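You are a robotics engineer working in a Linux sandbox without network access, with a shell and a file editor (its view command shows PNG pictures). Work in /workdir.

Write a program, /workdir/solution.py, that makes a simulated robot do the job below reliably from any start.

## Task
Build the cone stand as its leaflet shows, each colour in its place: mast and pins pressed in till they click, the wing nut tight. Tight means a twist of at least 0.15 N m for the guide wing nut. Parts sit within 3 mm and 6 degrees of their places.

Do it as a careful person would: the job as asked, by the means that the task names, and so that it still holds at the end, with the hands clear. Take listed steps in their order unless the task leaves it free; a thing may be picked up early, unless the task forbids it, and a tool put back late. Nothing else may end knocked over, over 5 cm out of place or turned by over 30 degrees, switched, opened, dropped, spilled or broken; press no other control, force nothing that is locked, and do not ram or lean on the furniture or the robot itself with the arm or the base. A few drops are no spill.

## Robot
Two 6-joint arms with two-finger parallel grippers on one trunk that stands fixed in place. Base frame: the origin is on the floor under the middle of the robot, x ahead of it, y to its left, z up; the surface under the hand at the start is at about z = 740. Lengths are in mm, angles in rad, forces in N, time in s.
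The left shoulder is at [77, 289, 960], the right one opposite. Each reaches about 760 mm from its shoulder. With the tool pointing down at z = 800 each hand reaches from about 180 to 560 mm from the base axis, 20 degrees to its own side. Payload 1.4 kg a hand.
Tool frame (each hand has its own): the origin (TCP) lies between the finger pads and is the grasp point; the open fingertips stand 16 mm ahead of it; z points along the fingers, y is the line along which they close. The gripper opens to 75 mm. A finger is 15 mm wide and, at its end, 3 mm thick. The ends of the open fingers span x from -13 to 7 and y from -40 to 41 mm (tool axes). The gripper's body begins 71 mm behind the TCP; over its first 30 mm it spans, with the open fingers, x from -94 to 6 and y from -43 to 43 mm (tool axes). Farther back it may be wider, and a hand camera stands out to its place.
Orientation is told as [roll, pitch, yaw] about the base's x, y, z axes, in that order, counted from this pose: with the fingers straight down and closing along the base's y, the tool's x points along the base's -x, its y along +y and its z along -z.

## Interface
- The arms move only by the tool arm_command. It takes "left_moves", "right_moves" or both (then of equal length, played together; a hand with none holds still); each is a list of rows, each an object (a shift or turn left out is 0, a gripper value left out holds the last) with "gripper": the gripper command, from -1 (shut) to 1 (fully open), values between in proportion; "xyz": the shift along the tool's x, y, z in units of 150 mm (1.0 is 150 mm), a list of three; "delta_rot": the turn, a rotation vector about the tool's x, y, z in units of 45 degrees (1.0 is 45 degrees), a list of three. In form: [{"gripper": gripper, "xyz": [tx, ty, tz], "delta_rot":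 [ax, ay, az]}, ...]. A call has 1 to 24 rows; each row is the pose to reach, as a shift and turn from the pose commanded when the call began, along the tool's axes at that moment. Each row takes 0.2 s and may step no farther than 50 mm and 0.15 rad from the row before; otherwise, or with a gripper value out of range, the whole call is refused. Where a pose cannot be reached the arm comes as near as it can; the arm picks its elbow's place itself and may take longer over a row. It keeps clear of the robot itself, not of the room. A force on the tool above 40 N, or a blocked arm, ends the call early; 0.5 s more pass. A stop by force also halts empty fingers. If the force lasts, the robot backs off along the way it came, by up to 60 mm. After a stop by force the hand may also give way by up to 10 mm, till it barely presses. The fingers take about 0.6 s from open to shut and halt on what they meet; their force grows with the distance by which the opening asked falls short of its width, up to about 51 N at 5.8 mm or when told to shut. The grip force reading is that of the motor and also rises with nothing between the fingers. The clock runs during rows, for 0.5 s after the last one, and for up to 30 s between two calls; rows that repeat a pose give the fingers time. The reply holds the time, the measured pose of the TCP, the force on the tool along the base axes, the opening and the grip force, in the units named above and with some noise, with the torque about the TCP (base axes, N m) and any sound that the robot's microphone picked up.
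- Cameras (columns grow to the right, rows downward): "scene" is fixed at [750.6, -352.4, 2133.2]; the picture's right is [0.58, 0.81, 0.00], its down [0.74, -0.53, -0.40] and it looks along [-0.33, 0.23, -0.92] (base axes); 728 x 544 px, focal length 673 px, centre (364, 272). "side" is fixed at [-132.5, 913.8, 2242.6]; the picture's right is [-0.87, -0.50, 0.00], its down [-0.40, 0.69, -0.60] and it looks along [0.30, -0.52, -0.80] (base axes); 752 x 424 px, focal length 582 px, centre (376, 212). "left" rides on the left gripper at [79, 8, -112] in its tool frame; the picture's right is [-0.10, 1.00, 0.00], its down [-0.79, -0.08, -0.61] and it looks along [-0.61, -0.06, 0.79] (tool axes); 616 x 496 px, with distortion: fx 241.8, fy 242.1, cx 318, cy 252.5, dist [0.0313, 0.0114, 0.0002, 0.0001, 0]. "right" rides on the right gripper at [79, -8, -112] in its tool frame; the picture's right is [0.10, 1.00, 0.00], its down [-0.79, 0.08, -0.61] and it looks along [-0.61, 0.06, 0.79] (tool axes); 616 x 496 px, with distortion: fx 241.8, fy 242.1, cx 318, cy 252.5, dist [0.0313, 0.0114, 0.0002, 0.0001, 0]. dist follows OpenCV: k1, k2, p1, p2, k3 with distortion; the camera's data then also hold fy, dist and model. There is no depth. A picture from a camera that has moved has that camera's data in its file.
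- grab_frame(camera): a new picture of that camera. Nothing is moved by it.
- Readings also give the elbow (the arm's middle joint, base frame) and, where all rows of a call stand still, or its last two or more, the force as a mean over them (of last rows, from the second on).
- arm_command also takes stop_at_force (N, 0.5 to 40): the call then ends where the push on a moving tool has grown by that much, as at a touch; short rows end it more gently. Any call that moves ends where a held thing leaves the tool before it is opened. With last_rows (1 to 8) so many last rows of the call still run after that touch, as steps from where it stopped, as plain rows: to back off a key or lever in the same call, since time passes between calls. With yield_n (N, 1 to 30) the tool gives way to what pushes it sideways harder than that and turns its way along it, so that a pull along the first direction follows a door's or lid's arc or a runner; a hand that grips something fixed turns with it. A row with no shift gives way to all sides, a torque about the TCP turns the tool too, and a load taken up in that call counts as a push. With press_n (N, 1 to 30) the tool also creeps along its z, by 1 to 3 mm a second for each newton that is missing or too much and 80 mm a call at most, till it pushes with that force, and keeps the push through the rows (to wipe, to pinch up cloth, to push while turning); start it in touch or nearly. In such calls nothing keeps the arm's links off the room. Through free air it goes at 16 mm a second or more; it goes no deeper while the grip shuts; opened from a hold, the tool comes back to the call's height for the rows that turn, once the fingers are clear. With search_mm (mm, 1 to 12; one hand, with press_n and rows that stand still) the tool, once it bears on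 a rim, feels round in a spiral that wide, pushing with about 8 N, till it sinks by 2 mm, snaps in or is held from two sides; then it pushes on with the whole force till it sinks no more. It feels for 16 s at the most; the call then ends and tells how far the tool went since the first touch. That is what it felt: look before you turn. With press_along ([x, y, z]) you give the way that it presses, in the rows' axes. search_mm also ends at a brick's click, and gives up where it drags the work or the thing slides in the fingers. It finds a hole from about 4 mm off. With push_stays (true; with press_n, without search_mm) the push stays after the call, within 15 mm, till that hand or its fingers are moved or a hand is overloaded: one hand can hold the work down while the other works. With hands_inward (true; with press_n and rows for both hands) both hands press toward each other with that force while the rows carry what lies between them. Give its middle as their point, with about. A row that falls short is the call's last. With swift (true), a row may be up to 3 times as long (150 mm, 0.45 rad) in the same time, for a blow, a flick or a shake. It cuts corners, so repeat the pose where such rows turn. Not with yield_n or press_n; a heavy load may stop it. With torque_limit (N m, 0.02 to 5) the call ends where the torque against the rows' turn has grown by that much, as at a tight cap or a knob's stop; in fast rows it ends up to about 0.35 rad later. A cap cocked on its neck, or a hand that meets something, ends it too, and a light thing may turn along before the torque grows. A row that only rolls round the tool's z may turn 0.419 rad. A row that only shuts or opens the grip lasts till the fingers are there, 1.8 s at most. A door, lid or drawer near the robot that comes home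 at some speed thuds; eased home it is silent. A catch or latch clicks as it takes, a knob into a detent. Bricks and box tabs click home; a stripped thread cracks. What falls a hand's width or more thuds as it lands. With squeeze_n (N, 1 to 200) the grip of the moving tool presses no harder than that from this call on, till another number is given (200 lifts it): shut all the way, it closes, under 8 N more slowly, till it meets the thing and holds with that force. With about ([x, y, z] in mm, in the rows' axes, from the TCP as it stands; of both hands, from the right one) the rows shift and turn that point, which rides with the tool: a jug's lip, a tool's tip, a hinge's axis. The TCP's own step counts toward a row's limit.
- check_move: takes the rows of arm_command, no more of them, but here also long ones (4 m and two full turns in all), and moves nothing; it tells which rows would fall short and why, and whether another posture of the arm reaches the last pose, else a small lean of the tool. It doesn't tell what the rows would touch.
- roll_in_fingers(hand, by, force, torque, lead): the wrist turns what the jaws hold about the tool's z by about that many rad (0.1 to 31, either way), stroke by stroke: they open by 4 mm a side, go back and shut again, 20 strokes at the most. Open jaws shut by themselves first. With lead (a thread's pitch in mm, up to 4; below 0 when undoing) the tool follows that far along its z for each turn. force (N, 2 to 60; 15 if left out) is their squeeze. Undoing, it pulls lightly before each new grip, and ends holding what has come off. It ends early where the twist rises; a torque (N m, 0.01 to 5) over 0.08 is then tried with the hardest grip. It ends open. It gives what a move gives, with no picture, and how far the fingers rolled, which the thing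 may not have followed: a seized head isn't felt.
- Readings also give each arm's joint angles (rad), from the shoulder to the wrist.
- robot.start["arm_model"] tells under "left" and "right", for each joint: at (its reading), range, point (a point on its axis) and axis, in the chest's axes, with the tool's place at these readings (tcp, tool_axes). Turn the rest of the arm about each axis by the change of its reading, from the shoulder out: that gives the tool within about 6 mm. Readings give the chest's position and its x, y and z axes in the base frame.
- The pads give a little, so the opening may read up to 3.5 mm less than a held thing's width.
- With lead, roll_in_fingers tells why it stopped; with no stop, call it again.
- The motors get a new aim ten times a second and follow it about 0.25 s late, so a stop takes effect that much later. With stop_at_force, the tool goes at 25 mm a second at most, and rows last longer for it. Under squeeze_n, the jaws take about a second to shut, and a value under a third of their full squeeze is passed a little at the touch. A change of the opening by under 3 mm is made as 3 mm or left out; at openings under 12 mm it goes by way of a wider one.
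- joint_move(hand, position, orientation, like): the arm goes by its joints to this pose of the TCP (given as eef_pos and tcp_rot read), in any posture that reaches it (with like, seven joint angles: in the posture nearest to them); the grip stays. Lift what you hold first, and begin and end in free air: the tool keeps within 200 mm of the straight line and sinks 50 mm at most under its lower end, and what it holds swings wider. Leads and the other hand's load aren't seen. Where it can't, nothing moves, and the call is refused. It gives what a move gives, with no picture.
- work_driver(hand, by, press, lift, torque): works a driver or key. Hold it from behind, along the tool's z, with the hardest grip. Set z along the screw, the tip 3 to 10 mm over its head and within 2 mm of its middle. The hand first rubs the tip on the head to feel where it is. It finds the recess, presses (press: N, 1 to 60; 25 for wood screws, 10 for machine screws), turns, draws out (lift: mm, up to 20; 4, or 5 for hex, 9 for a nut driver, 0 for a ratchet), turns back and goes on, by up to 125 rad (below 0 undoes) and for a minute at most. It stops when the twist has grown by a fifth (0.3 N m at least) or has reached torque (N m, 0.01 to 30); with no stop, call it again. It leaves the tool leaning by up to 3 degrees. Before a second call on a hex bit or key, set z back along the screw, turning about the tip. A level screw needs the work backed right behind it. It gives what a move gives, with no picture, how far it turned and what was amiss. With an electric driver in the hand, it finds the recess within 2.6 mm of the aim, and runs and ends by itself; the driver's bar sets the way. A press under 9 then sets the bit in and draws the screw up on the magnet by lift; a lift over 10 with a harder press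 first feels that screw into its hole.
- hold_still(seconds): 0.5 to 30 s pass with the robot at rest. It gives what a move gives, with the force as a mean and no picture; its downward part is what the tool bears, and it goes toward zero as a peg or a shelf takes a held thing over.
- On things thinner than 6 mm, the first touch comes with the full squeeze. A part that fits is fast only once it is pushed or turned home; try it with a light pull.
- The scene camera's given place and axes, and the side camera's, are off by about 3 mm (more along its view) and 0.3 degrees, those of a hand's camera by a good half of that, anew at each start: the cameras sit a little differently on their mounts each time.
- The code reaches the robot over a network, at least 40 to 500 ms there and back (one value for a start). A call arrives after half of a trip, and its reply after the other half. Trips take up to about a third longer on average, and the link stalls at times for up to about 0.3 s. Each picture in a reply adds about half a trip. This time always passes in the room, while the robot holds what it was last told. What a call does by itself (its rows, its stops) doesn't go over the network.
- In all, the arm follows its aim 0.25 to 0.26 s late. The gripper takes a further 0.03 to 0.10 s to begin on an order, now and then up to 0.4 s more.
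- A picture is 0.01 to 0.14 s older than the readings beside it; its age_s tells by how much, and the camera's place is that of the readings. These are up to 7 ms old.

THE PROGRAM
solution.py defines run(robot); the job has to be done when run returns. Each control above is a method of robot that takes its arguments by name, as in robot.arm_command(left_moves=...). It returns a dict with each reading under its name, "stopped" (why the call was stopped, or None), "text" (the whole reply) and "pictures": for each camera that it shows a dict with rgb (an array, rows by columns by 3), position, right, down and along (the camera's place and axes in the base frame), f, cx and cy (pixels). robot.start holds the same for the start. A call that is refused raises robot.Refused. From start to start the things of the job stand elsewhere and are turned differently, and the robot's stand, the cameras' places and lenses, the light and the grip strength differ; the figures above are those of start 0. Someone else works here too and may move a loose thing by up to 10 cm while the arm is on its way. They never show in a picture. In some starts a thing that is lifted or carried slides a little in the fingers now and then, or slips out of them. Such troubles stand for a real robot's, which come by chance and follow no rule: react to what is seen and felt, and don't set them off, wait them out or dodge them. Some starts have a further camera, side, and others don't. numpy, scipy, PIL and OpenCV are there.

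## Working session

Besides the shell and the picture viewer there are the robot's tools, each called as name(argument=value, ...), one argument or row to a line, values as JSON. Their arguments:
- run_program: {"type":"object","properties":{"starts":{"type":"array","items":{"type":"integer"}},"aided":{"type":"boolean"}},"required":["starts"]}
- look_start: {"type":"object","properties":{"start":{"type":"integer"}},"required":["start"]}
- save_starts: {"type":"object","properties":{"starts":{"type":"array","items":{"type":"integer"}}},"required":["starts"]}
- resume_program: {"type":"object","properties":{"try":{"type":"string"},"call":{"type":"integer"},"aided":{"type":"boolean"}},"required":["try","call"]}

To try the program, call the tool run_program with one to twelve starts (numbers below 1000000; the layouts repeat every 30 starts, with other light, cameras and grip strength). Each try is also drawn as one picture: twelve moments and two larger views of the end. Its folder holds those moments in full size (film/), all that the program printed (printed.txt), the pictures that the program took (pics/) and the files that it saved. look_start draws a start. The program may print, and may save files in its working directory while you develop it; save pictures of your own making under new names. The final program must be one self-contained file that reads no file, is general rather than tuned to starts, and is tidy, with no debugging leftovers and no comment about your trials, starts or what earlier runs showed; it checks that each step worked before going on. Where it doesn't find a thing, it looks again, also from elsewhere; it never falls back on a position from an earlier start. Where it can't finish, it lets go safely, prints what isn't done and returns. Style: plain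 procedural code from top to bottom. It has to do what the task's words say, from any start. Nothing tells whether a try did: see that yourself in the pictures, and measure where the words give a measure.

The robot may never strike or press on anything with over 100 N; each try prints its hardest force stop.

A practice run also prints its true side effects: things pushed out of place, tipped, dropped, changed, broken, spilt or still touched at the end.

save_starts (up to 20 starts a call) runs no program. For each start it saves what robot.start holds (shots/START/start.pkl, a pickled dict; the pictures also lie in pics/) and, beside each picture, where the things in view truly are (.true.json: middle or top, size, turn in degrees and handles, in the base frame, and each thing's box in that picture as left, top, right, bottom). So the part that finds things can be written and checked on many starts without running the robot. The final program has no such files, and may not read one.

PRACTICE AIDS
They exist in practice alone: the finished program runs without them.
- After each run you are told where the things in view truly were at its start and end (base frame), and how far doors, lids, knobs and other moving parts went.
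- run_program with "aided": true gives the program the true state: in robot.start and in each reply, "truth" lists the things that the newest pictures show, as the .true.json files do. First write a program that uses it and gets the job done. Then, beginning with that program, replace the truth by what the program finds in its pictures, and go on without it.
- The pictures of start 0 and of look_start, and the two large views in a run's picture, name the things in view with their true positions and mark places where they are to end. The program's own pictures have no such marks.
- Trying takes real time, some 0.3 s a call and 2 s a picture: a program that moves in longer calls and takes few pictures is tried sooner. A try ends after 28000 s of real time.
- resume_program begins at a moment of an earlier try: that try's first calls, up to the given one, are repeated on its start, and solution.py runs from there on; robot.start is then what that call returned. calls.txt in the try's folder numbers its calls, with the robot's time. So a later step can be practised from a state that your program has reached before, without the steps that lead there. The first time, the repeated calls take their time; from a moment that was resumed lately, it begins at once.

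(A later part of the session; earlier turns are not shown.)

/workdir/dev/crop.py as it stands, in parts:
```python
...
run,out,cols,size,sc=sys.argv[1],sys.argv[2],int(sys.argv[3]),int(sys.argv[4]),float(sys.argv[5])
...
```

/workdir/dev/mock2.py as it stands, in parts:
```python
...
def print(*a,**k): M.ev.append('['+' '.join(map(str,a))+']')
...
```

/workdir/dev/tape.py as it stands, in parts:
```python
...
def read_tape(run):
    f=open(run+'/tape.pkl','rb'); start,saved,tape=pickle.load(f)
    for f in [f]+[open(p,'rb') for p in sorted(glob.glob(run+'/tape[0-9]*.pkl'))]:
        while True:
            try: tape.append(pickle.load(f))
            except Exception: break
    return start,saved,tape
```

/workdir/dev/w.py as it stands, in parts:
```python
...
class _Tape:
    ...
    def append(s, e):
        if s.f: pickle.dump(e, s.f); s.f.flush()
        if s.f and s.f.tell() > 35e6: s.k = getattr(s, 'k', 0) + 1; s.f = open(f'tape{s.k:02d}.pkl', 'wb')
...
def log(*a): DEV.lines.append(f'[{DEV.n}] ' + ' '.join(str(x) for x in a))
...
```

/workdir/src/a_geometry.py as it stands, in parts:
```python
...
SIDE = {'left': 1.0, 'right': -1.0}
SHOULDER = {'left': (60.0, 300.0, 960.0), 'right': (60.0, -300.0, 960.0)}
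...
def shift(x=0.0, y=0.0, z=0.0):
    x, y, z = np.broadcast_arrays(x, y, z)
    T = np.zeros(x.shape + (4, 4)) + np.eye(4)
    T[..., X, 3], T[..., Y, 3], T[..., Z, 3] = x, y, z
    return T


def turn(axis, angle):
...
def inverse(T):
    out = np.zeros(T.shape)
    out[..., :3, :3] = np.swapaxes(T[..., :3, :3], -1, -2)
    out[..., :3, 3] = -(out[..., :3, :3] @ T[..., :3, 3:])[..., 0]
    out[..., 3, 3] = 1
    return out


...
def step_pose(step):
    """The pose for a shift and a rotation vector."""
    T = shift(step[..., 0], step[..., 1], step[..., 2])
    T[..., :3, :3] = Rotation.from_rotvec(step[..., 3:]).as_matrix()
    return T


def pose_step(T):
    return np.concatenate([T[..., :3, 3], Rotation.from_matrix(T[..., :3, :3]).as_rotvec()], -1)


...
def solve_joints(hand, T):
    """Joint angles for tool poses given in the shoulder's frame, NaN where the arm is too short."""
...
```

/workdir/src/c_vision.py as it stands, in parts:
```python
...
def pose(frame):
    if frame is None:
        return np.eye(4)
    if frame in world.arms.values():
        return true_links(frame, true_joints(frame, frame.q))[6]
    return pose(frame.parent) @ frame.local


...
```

View /workdir/runs/039_start94/film.png

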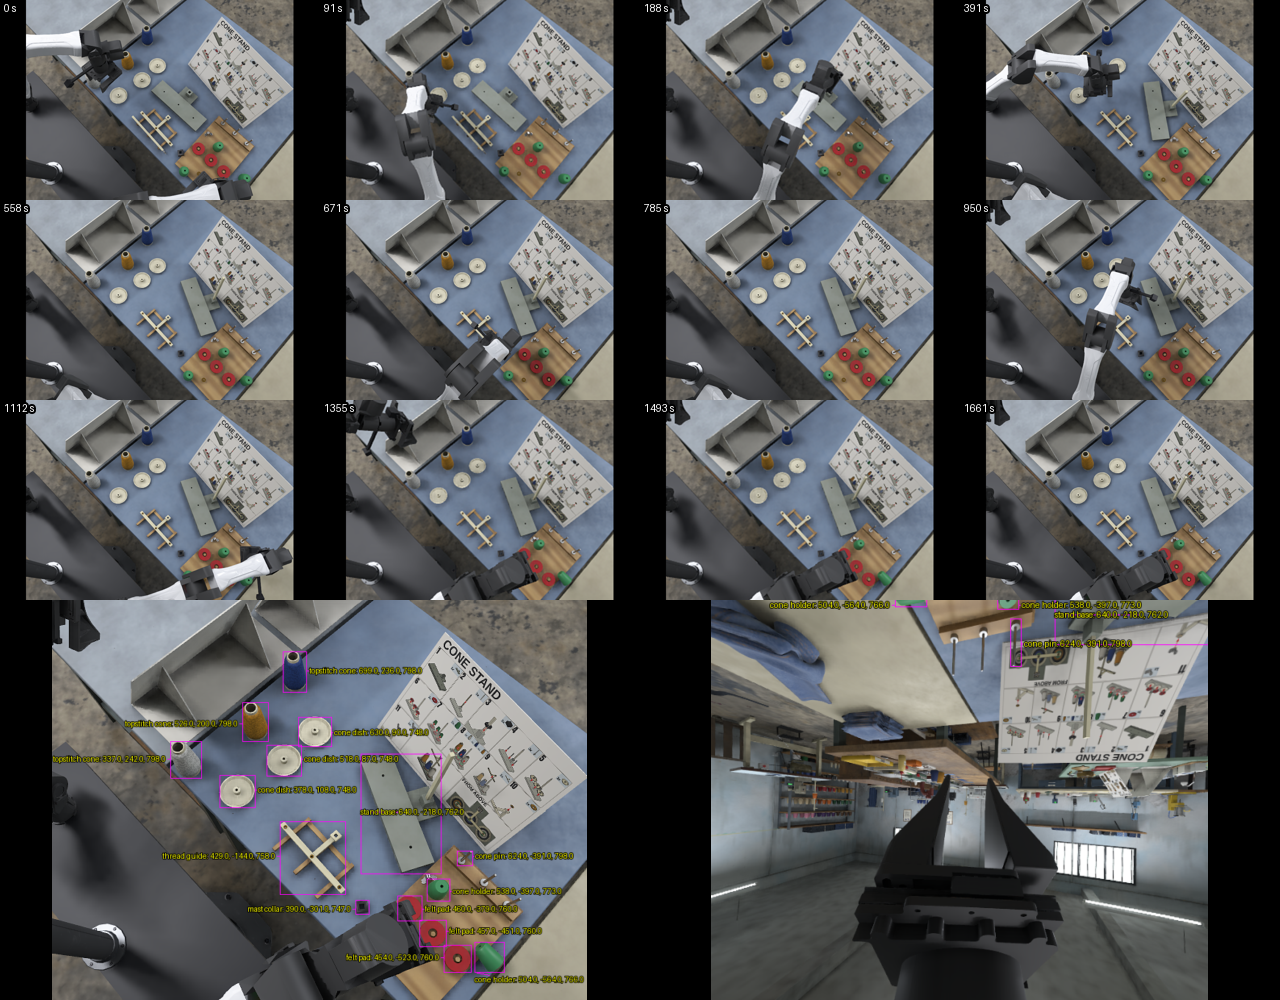

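```bash
cd /workdir && cat dev/crop.py | head -30; cat > dev/sheet.py <<'E'
"""sheet.py out cols scale run:n ... : overlay pictures side by side (turned upright for hand cameras)"""
import sys,glob,cv2,numpy as np
out,cols,sc=sys.argv[1],int(sys.argv[2]),float(sys.argv[3]); ims=[]; run=None
for a in sys.argv[4:]:
    if ':' in a: run,a=a.split(':')
    f=glob.glob(f'/workdir/runs/{run}/o{int(a):04d}_*.jpg')[0]; im=cv2.imread(f)
    if 'scene' not in f: im=im[::-1,::-1]
    im=cv2.resize(im,(int(616*sc),int(496*sc)),interpolation=cv2.INTER_AREA); cv2.putText(im,f'{run[-3:]}:{a}',(4,16),0,0.55,(0,0,255),2); ims.append(im)
while len(ims)%cols: ims.append(0*ims[0])
cv2.imwrite(out,np.vstack([np.hstack(ims[i:i+cols]) for i in range(0,len(ims),cols)]))
E
python3 dev/sheet.py /tmp/s.png 2 1 039_start94:45 49 137 149; sed -n '66,73p;238,246p' runs/039_start94/log.txt | cut -c1-170
```

```text
"""crop.py run out cols size scale n[:x,y,z] ... : raw pictures of these calls, cropped round a base-frame point (default: the TCP), upright"""
import sys,pickle,cv2,numpy as np
sys.path.insert(0,'/workdir/dev'); from mont import mont
run,out,cols,size,sc=sys.argv[1],sys.argv[2],int(sys.argv[3]),int(sys.argv[4]),float(sys.argv[5])
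start,saved,tape=__import__('tape').read_tape(run); first=saved[0] if saved else 0; ims=[]; P=None
for a in sys.argv[6:]:
    n,*p=a.split(':'); n=int(n)
    if p: P=np.array(p[0].split(','),float) if p[0] else None
    while tape[n-1-first][0]!='grab_frame': n+=1
    (name,d),=tape[n-1-first][2]['pictures'].items(); im=cv2.imdecode(d['rgb'],1)[...,::-1]
    if P is None: c=(d['cx'],d['cy']+5)
    else:
        v=np.array([d['right'],d['down'],d['along']])@(P-d['position']); c=(d['cx']+d['f']*v[0]/v[2],d['cy']+d['f']*v[1]/v[2])
    im=cv2.getRectSubPix(np.ascontiguousarray(im),(size,size),(float(c[0]),float(c[1])))
    if d['down'][2]>0: im=im[::-1,::-1]
    im=cv2.resize(im,None,fx=sc,fy=sc,interpolation=cv2.INTER_CUBIC); cv2.putText(im,f'{n} {name}',(3,14),0,0.5,(0,255,255),1); ims.append(im)
cv2.imwrite(out,mont(ims,cols))
[40]     r 11  t 112.6 [339.4, -92.6, 802.2] F [-0.8, 0.6, -2.1] M [0.08, -0.05, -0.03] w 9.5 50.6
[41]   fit right base:0.24/122 mast:0.90/57 guid:0.40/386 dish:0.25/134 dish:0.48/11
[42] RELOCATE base 0.9957772312101475 [0.64]
[42]   fit scene base:0.89/271
[42] in hand [-0.2 -0.   1.4] [-0.   0.1  0.1] [1.56 0.39 0.99 0.19 0.6  0.75]
[43]     r 14  t 118.7 [472.2, -70.2, 899.2] F [4.3, 4.9, -0.2] M [0.0, 0.07, 0.06] w 9.5 51.1
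[44]     r 14  t 122.5 [612.0, -127.3, 957.8] F [-5.5, -1.9, -1.4] M [0.0, 0.03, -0.04] w 9.5 51.3
[45]   fit right mast:0.89/57
[148]     r 3  t 313.6 [579.8, -134.7, 947.1] F [2.0, 1.8, -0.3] M [-0.01, 0.06, -0.04] w 28.4 0.0
[149]   fit right mast:0.44/171
[149] moved [-0.5 -1.   0.7] [ 0.2  0.4 -0.3] [1.59 1.11 0.5  0.19 0.6  0.78]
[149] TROUBLE the mast is not where it was
[149] CHECKPOINT trouble cpu 30 wall 541 MB 256
[150]   fit scene 
[150] HUNT mast
[151]     r 14  t 319.2 [567.7, -161.2, 962.2] F [-4.2, -0.5, -0.7] M [0.07, 0.07, -0.01] w 28.4 0.0
[152]   fit right base:0.42/308 dish:0.54/111 dish:0.54/91 gold:0.54/196 blue:0.47/118
```

View /tmp/s.png

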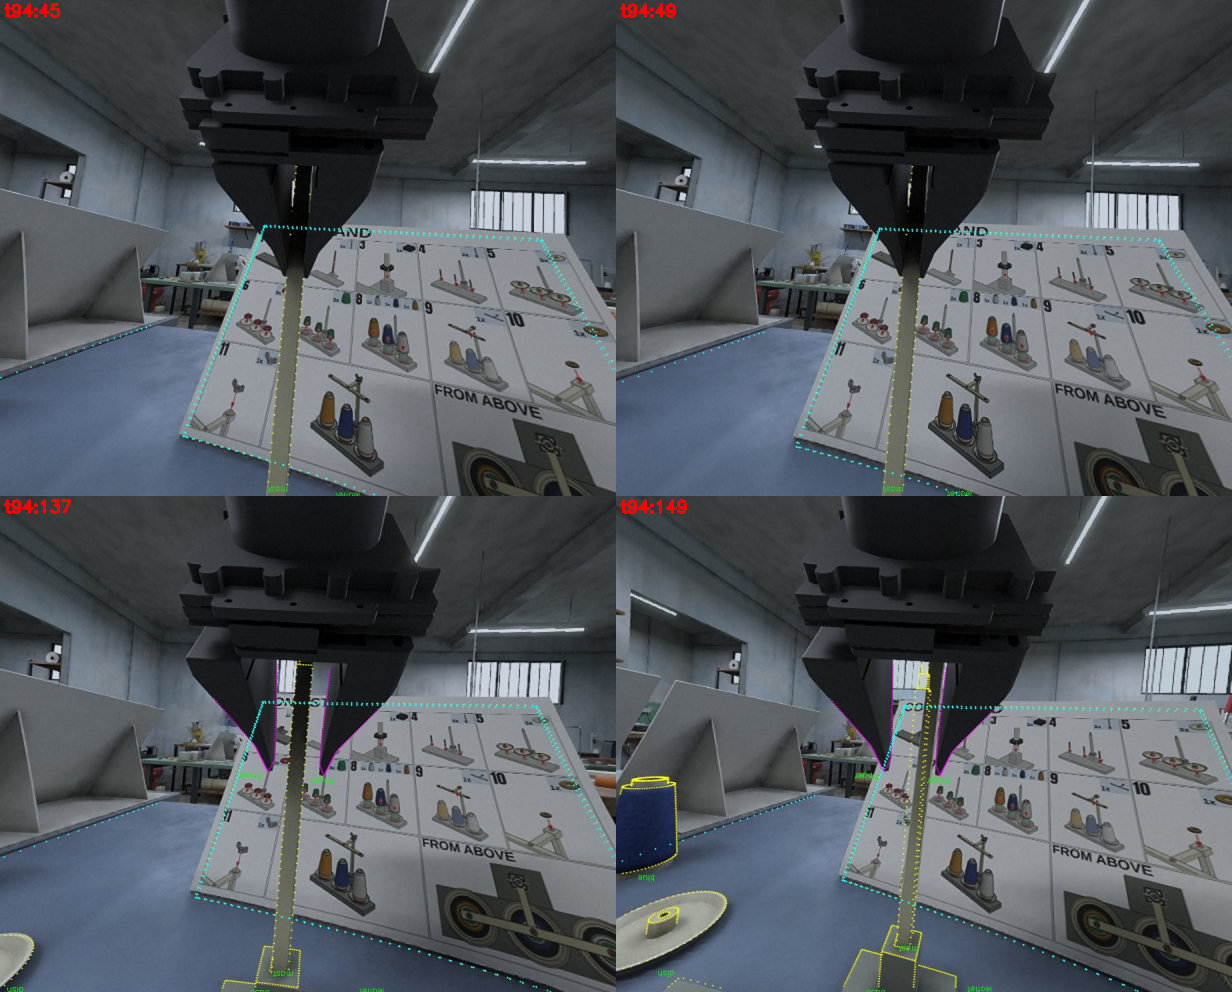

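```bash
cd /workdir && cat > /tmp/a.py <<'E'
import sys; sys.path.insert(0,'/workdir/dev')
import rp, tape, glob, os
for run in sys.argv[1:]:
    start,saved,tp=tape.read_tape(run)
    def P(rep,h):
        T = shift(*np.subtract(rep[h + '_eef_pos'], SHOULDER[h])); T[:3, :3] = Rotation.from_euler('xyz', rep[h + '_tcp_rot']).as_matrix() @ turn(Y, np.pi)[:3, :3]; return T
    C={h:P(start,h) for h in SIDE}; out=[]
    for n,(name,k,rep) in enumerate(tp[:150],1):
        if name!='arm_command' or isinstance(rep,str): continue
        for h in SIDE:
            if h+'_moves' in k:
                st=np.array([np.r_[np.array(r['xyz'])*150,np.array(r['delta_rot'])*np.pi/4] for r in k[h+'_moves']])
                C[h]=C[h]@step_pose(st[-1]); d=pose_step(inverse(P(rep,h))@C[h]); q=solve_joints(h,P(rep,h))
                line=f"{run[-3:]} {n} {h[0]} dist {np.linalg.norm(d[:3]):.0f} rot {np.linalg.norm(d[3:]):.2f} q {q} lead {solve_joints(h,C[h])-q} Fz {rep[h+'_ft_force'][2]} {'SNAP' if 'snap' in rep['text'] else ''} {'BLOCK' if rep['stopped'] else ''}"
                if rep['stopped']: C[h]=P(rep,h)
                if 'snap' in rep['text'] or 'blocked' in rep['text']: print(prev); print(line)
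                elif run.endswith('94') and 43<n<58: print(line)
                prev=line
E
OMP_NUM_THREADS=1 python3 /tmp/a.py runs/039_start{94,102} runs/035_start{6,22} runs/034_start22 2>&1 | cut -c1-200
```

```text
t94 44 r dist 12 rot 0.03 q [ 0.38  0.52  1.63 -0.1   1.86  0.14] lead [-0.01  0.01 -0.02 -0.02 -0.   -0.  ] Fz -1.4  
t94 46 r dist 12 rot 0.04 q [ 0.38  0.54  1.63 -0.12  1.86  0.14] lead [-0.01  0.01 -0.02 -0.03 -0.    0.01] Fz -1.0  
t94 47 r dist 12 rot 0.05 q [ 0.38  0.54  1.63 -0.13  1.86  0.14] lead [-0.01  0.01 -0.01 -0.04 -0.01  0.01] Fz 0.1  
t94 48 r dist 14 rot 0.06 q [ 0.38  0.54  1.63 -0.13  1.86  0.14] lead [-0.01  0.01 -0.01 -0.05 -0.01  0.01] Fz 1.4  
t94 50 r dist 8 rot 0.05 q [ 0.37  0.54  1.63 -0.13  1.86  0.14] lead [-0.01  0.01  0.   -0.06 -0.01  0.01] Fz 3.1  
t94 51 r dist 7 rot 0.03 q [ 0.37  0.54  1.63 -0.14  1.86  0.14] lead [-0.    0.02  0.01 -0.05 -0.    0.01] Fz 3.1  
t94 52 r dist 7 rot 0.02 q [ 0.38  0.54  1.64 -0.14  1.87  0.14] lead [-0.01  0.02  0.01 -0.05 -0.    0.01] Fz 3.7  
t94 53 r dist 8 rot 0.02 q [ 0.37  0.54  1.64 -0.15  1.86  0.14] lead [-0.01  0.02  0.01 -0.04 -0.01  0.01] Fz 4.3  
t94 54 r dist 15 rot 0.01 q [ 0.37  0.54  1.65 -0.16  1.86  0.14] lead [-0.    0.03  0.01 -0.05 -0.    0.01] Fz 5.2  
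t94 55 r dist 51 rot 0.16 q [ 0.37  0.58  1.66 -0.15  1.85  0.14] lead [-0.    0.03  0.02  0.11 -0.   -0.01] Fz 2.8  
t94 56 r dist 4 rot 0.01 q [ 0.37  0.58  1.67 -0.15  1.85  0.14] lead [-0.    0.01 -0.   -0.02 -0.    0.  ] Fz 0.4  
t94 57 r dist 12 rot 0.02 q [ 0.37  0.59  1.7  -0.25  1.86  0.13] lead [-0.    0.03  0.01 -0.06  0.    0.  ] Fz 6.3  
t94 62 r dist 203 rot 0.62 q [ 0.38  0.62  1.69 -0.22  1.85  0.15] lead [-0.    0.16  0.1   0.37 -0.04 -0.  ] Fz 22.9  
t94 63 r dist 257 rot 0.81 q [ 0.38  0.6   1.69 -0.26  1.87  0.14] lead [-0.    0.21  0.1   0.49 -0.07  0.01] Fz 8.7  BLOCK
t94 76 r dist 175 rot 0.55 q [0.37 0.63 1.54 0.02 1.83 0.18] lead [-0.    0.11  0.11  0.33 -0.02  0.  ] Fz 18.1  
t94 77 r dist 224 rot 0.72 q [ 0.37  0.61  1.55 -0.02  1.84  0.17] lead [-0.    0.17  0.11  0.44 -0.05  0.01] Fz 5.1  BLOCK
t94 90 r dist 175 rot 0.55 q [0.37 0.63 1.55 0.01 1.82 0.18] lead [-0.    0.12  0.1   0.34 -0.02  0.01] Fz 19.3  
t94 91 r dist 224 rot 0.72 q [ 0.37  0.61  1.56 -0.02  1.84  0.18] lead [-0.    0.17  0.1   0.45 -0.05  0.02] Fz 5.6  BLOCK
t94 129 r dist 174 rot 0.54 q [ 0.38  0.71  1.74 -0.32  1.84  0.16] lead [-0.01  0.12  0.08  0.34 -0.02 -0.  ] Fz 18.4  
t94 130 r dist 225 rot 0.71 q [ 0.38  0.69  1.75 -0.36  1.86  0.16] lead [-0.01  0.17  0.08  0.46 -0.05  0.  ] Fz 6.9  BLOCK
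t94 143 r dist 179 rot 0.56 q [ 0.36  0.59  1.62 -0.06  1.81  0.19] lead [-0.    0.1   0.12  0.34 -0.02  0.01] Fz 19.2  
t94 144 r dist 230 rot 0.74 q [ 0.36  0.58  1.63 -0.1   1.83  0.18] lead [-0.    0.16  0.12  0.46 -0.05  0.01] Fz 5.3  BLOCK
102 54 r dist 160 rot 0.51 q [ 0.48  0.71  1.89 -0.85  2.15  0.15] lead [ 0.    0.11  0.07  0.33 -0.01 -0.  ] Fz 13.7  
102 55 r dist 205 rot 0.66 q [ 0.48  0.72  1.88 -0.84  2.13  0.16] lead [ 0.    0.13  0.1   0.42 -0.02 -0.  ] Fz 19.1 SNAP 
102 122 r dist 123 rot 0.36 q [0.55 0.93 1.23 0.35 1.66 0.16] lead [-0.    0.11  0.07  0.18 -0.01 -0.  ] Fz 14.0  
102 123 r dist 148 rot 0.44 q [0.55 0.94 1.23 0.35 1.66 0.15] lead [ 0.    0.13  0.09  0.23 -0.01 -0.  ] Fz 16.5 SNAP 
rt6 59 l dist 197 rot 0.60 q [ 0.46  0.77  1.7  -0.39  1.94  0.21] lead [ 0.    0.14  0.09  0.38 -0.05  0.  ] Fz 19.1  
rt6 60 l dist 241 rot 0.77 q [ 0.46  0.8   1.7  -0.45  1.92  0.22] lead [ 0.01  0.14  0.11  0.52 -0.05 -0.  ] Fz 0.2 SNAP BLOCK
t22 55 l dist 180 rot 0.54 q [ 0.7   1.03  1.49 -0.93  2.2   0.02] lead [ 0.    0.13  0.07  0.34  0.01 -0.01] Fz 14.7  
t22 56 l dist 225 rot 0.67 q [ 0.7   1.04  1.48 -0.91  2.19  0.03] lead [ 0.    0.16  0.09  0.42  0.01 -0.  ] Fz 18.9 SNAP 
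t22 87 l dist 221 rot 0.66 q [ 0.7   0.99  1.52 -0.91  2.18  0.03] lead [ 0.    0.16  0.1   0.41  0.   -0.01] Fz 18.3  
t22 88 l dist 277 rot 0.88 q [ 0.69  0.99  1.53 -0.97  2.15  0.04] lead [ 0.01  0.19  0.1   0.58  0.02 -0.01] Fz 6.2  BLOCK
```

```bash
cd /workdir && cat > dev/tr.sh <<'E'
#!/bin/bash
# tr.sh run pattern before after [max]
grep -v "      off\|CHECKPOINT" /workdir/runs/$1/log.txt | grep -m ${5:-9} -B$3 -A$4 "$2" | sed 's/ t [0-9.]* / /; s/; the commanded pose.*//' | cut -c1-190
E
chmod +x dev/tr.sh; dev/tr.sh 039_start102 "TROUBLE.*left the fingers" 7 0; echo; dev/tr.sh 039_start111 "TROUBLE.*left the fingers" 9 14; echo; dev/tr.sh 039_start106 "TROUBLE.*left the fingers" 7 0
```

```text
[677]     r 4  [536.4, -106.0, 881.9] F [-2.9, -1.6, -0.1] M [-0.04, 0.07, 0.07] w 71.1 0.2
[678]   fit right blue:0.73/165
[678] moved [-0.1 -0.2 -0.6] [ 0.  -0.5 -0. ] [0.43 0.35 0.18 0.22 0.26 1.23]
[679]     r 3  [549.4, -100.3, 876.8] F [-3.1, -2.1, -0.1] M [-0.03, 0.04, -0.01] w 71.1 0.0
[679] off [-0.6  0.7 -1.2] [-0.2  0.4  0. ]
[680]     r 1 {'squeeze_n': 20} [550.7, -100.0, 877.3] F [-1.1, -0.5, 1.3] M [-0.03, 0.04, -0.04] w 46.5 17.3
[681]     r 18  [550.7, -101.2, 928.8] F [-3.0, -1.0, -0.6] M [0.01, -0.02, -0.05] w 11.7 0.1 stopped in row 11 (right hand): the held thing left the tool
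[681] TROUBLE the blue has left the fingers
--
[692]     r 4  [355.5, 262.3, 852.1] F [-0.2, -0.9, -4.9] M [0.04, -0.04, -0.05] w 47.1 17.2
[693]   fit right whit:0.65/158
[693] in hand [0.7 0.  0.8] [-0.1 -1.   0.1] [0.58 0.32 0.21 0.21 0.38 0.81]
[694]     r 4  [355.1, 260.3, 865.3] F [-1.8, -3.1, -3.0] M [0.09, -0.08, -0.03] w 47.1 17.6
[695]   fit right whit:0.65/158
[695] in hand [1.  0.  0.3] [-0.  -1.6  0.1] [0.53 0.27 0.19 0.18 0.36 0.82]
[696]     r 15  [328.3, 260.7, 969.0] F [-1.8, -3.8, -0.6] M [0.09, -0.03, 0.02] w 11.4 0.1 stopped in row 6 (right hand): the held thing left the tool
[696] TROUBLE the white has left the fingers

[550]   fit left gold:0.71/179
[550] moved [-0.1  0.1 -0.1] [-0.1 -0.  -0. ] [0.27 0.29 0.14 0.13 0.11 2.45]
[551]     l 3  [397.7, 474.0, 835.7] F [-2.8, -1.8, 1.0] M [0.02, 0.04, 0.07] w 70.9 0.0
[551] off [ 1.3  0.4 -0.9] [-0.1  0.3  0. ]
[552]     l 1 {'squeeze_n': 20} [400.2, 475.2, 836.9] F [-3.0, -1.9, 0.4] M [-0.03, -0.03, 0.04] w 45.4 15.8
[553]     l 5  [396.9, 473.4, 847.6] F [0.7, -0.3, -4.9] M [0.04, -0.06, 0.0] w 45.4 16.4
[554]   fit left gold:0.73/156
[554] in hand [ 1.2 -0.  -0.7] [-0.1 -0.8  0.1] [0.57 0.32 0.2  0.21 0.37 0.81]
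[555]     l 13  [506.0, 304.5, 947.4] F [1.8, 0.0, -0.3] M [0.0, 0.02, -0.02] w 18.4 0.1 stopped in row 8 (left hand): the held thing left the tool
[555] TROUBLE the gold has left the fingers
[556]   fit scene 
[556] HUNT gold
[557]     l 12  [371.1, 533.4, 1096.7] F [-0.5, -0.2, -3.8] M [0.05, -0.09, -0.03] w 0.0 40.7
[558]     l 11  [105.6, 566.0, 1143.2] F [0.5, 1.3, -1.1] M [0.06, -0.02, -0.03] w 0.0 41.2
[559]     r 11  [101.8, -565.1, 1149.5] F [-0.9, -0.5, -1.2] M [-0.04, 0.0, 0.07] w 44.8 0.0
[560]   fit scene 
[561]     l 15  [268.0, 539.8, 1119.8] F [-0.7, -0.6, -1.3] M [0.01, -0.01, 0.06] w 0.0 40.2
[562]     l 14  [414.7, 377.7, 997.1] F [-6.1, -0.4, -3.0] M [0.05, -0.04, 0.1] w 0.0 40.5
[563]     l 14  [578.1, 335.8, 800.2] F [-12.4, -0.1, 0.8] M [-0.08, 0.0, 0.09] w 0.0 40.5
[564]   fit left blue:0.50/14
[564]   fit left gold:0.65/157
[565]     l 11  [598.8, 378.1, 846.4] F [9.0, 2.1, 0.2] M [0.04, 0.09, 0.0] w 0.0 40.6
[566]   fit left base:0.77/228 boar:0.83/85 mast:0.77/165 guid:0.76/11 hold:0.80/61 hold:0.82/138 hold:0.73/78 dish:0.86/39 dish:0.91/58 dish:0.82/31 blue:0.53/228 coll:0.75/63 pin:0.76/20 p
[566]   home gold 0.59 gain 0.23 [-0.43 -1.32 -0.8  -2.06  2.45 -2.24]

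[674]     l 2  [284.1, -223.5, 774.7] F [0.7, -2.0, -2.6] M [-0.01, 0.04, -0.02] w 31.8 0.0
[674] off [-2.3 -0.2 -1.5] [ 0.  -0.2  0. ]
[675]     l 1 {'squeeze_n': 15} [284.3, -223.4, 774.6] F [-0.3, -0.7, 1.0] M [-0.03, 0.0, 0.01] w 16.0 12.7
[676]     l 4  [284.3, -221.8, 787.3] F [-1.1, 0.4, -2.7] M [-0.01, -0.06, 0.06] w 16.0 12.7
[677]   fit left wash:0.70/34
[677] in hand [1.6 0.  1.2] [ 0.  -0.1 -0. ] [0.55 0.29 0.4  0.78 0.72 0.86]
[678]     l 11  [442.4, -127.3, 945.7] F [-0.1, -0.6, 0.2] M [0.04, 0.04, 0.01] w 0.0 15.5 heard: thud stopped in row 10 (left hand): the held thing left the tool
[678] TROUBLE the washer has left the fingers
--
[695] off [-2.2 -0.6  1.7] [ 0.  -0.6 -0.2]
[696]     r 1 {'squeeze_n': 15} [475.4, -273.2, 767.5] F [-1.2, 0.1, 1.4] M [0.0, 0.07, 0.06] w 15.7 15.6
[697]     r 4  [475.4, -273.7, 781.6] F [0.1, 0.8, -2.7] M [0.06, -0.06, 0.01] w 15.7 15.4
[698]   fit right blue:0.48/22 wash:0.75/39
[698] in hand [ 5.1 -0.1  0.3] [ 0.1  0.8 -0.2] [0.78 0.26 0.23 0.8  1.52 0.83]
[699]     r 12  [550.6, -51.7, 980.1] F [-5.6, -3.3, -1.5] M [0.0, -0.14, 0.04] w 15.6 15.8
[700]     r 12  [540.3, 23.4, 1040.6] F [0.2, 0.1, 0.4] M [-0.01, 0.03, 0.02] w 0.0 34.3 heard: thud stopped in row 3 (right hand): the held thing left the tool
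[700] TROUBLE the washer has left the fingers
--
[748]     r 3  [552.1, -12.9, 759.5] F [-0.3, -0.3, 1.3] M [-0.02, 0.05, 0.01] w 32.0 0.0
[748] off [ 0.3 -1.4  1.1] [ 0.2 -0.1 -0.2]
[749]     r 1 {'squeeze_n': 15} [552.7, -13.1, 758.8] F [-7.4, -1.7, 0.9] M [0.02, -0.03, -0.04] w 16.1 12.0
[750]     r 4  [553.1, -13.7, 773.4] F [-1.0, -0.4, -1.5] M [0.03, -0.04, -0.01] w 16.1 11.9
[751]   fit right blue:0.54/36 wash:0.90/32
[751] in hand [2.2 0.  1.3] [ 0.1  0.2 -0.1] [0.83 0.3  0.28 0.81 1.85 0.86]
[752]     r 14  [552.1, -14.6, 948.6] F [-0.8, -0.2, 0.5] M [0.0, 0.01, 0.0] w 0.0 11.7 heard: thud stopped in row 14 (right hand): the held thing left the tool
[752] TROUBLE the washer has left the fingers
```

```bash
cd /workdir; ls; wc -l src/*
```

```text
dev
pics
runs
shots
solution.py
src
start0
worlds
   163 src/a_geometry.py
   254 src/b_shapes.py
   731 src/c_vision.py
   295 src/d_motion.py
   237 src/e_survey.py
   201 src/f_grasp.py
   410 src/g_job.py
   222 src/h_nut.py
    46 src/i_run.py
  2559 total
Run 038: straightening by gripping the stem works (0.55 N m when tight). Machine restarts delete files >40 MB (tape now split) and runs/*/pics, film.
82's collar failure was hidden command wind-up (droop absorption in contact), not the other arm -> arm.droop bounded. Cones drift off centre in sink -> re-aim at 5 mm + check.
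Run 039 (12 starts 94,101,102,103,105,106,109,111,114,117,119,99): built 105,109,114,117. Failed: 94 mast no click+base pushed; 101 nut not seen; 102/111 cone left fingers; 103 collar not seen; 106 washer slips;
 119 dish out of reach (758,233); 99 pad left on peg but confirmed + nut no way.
```

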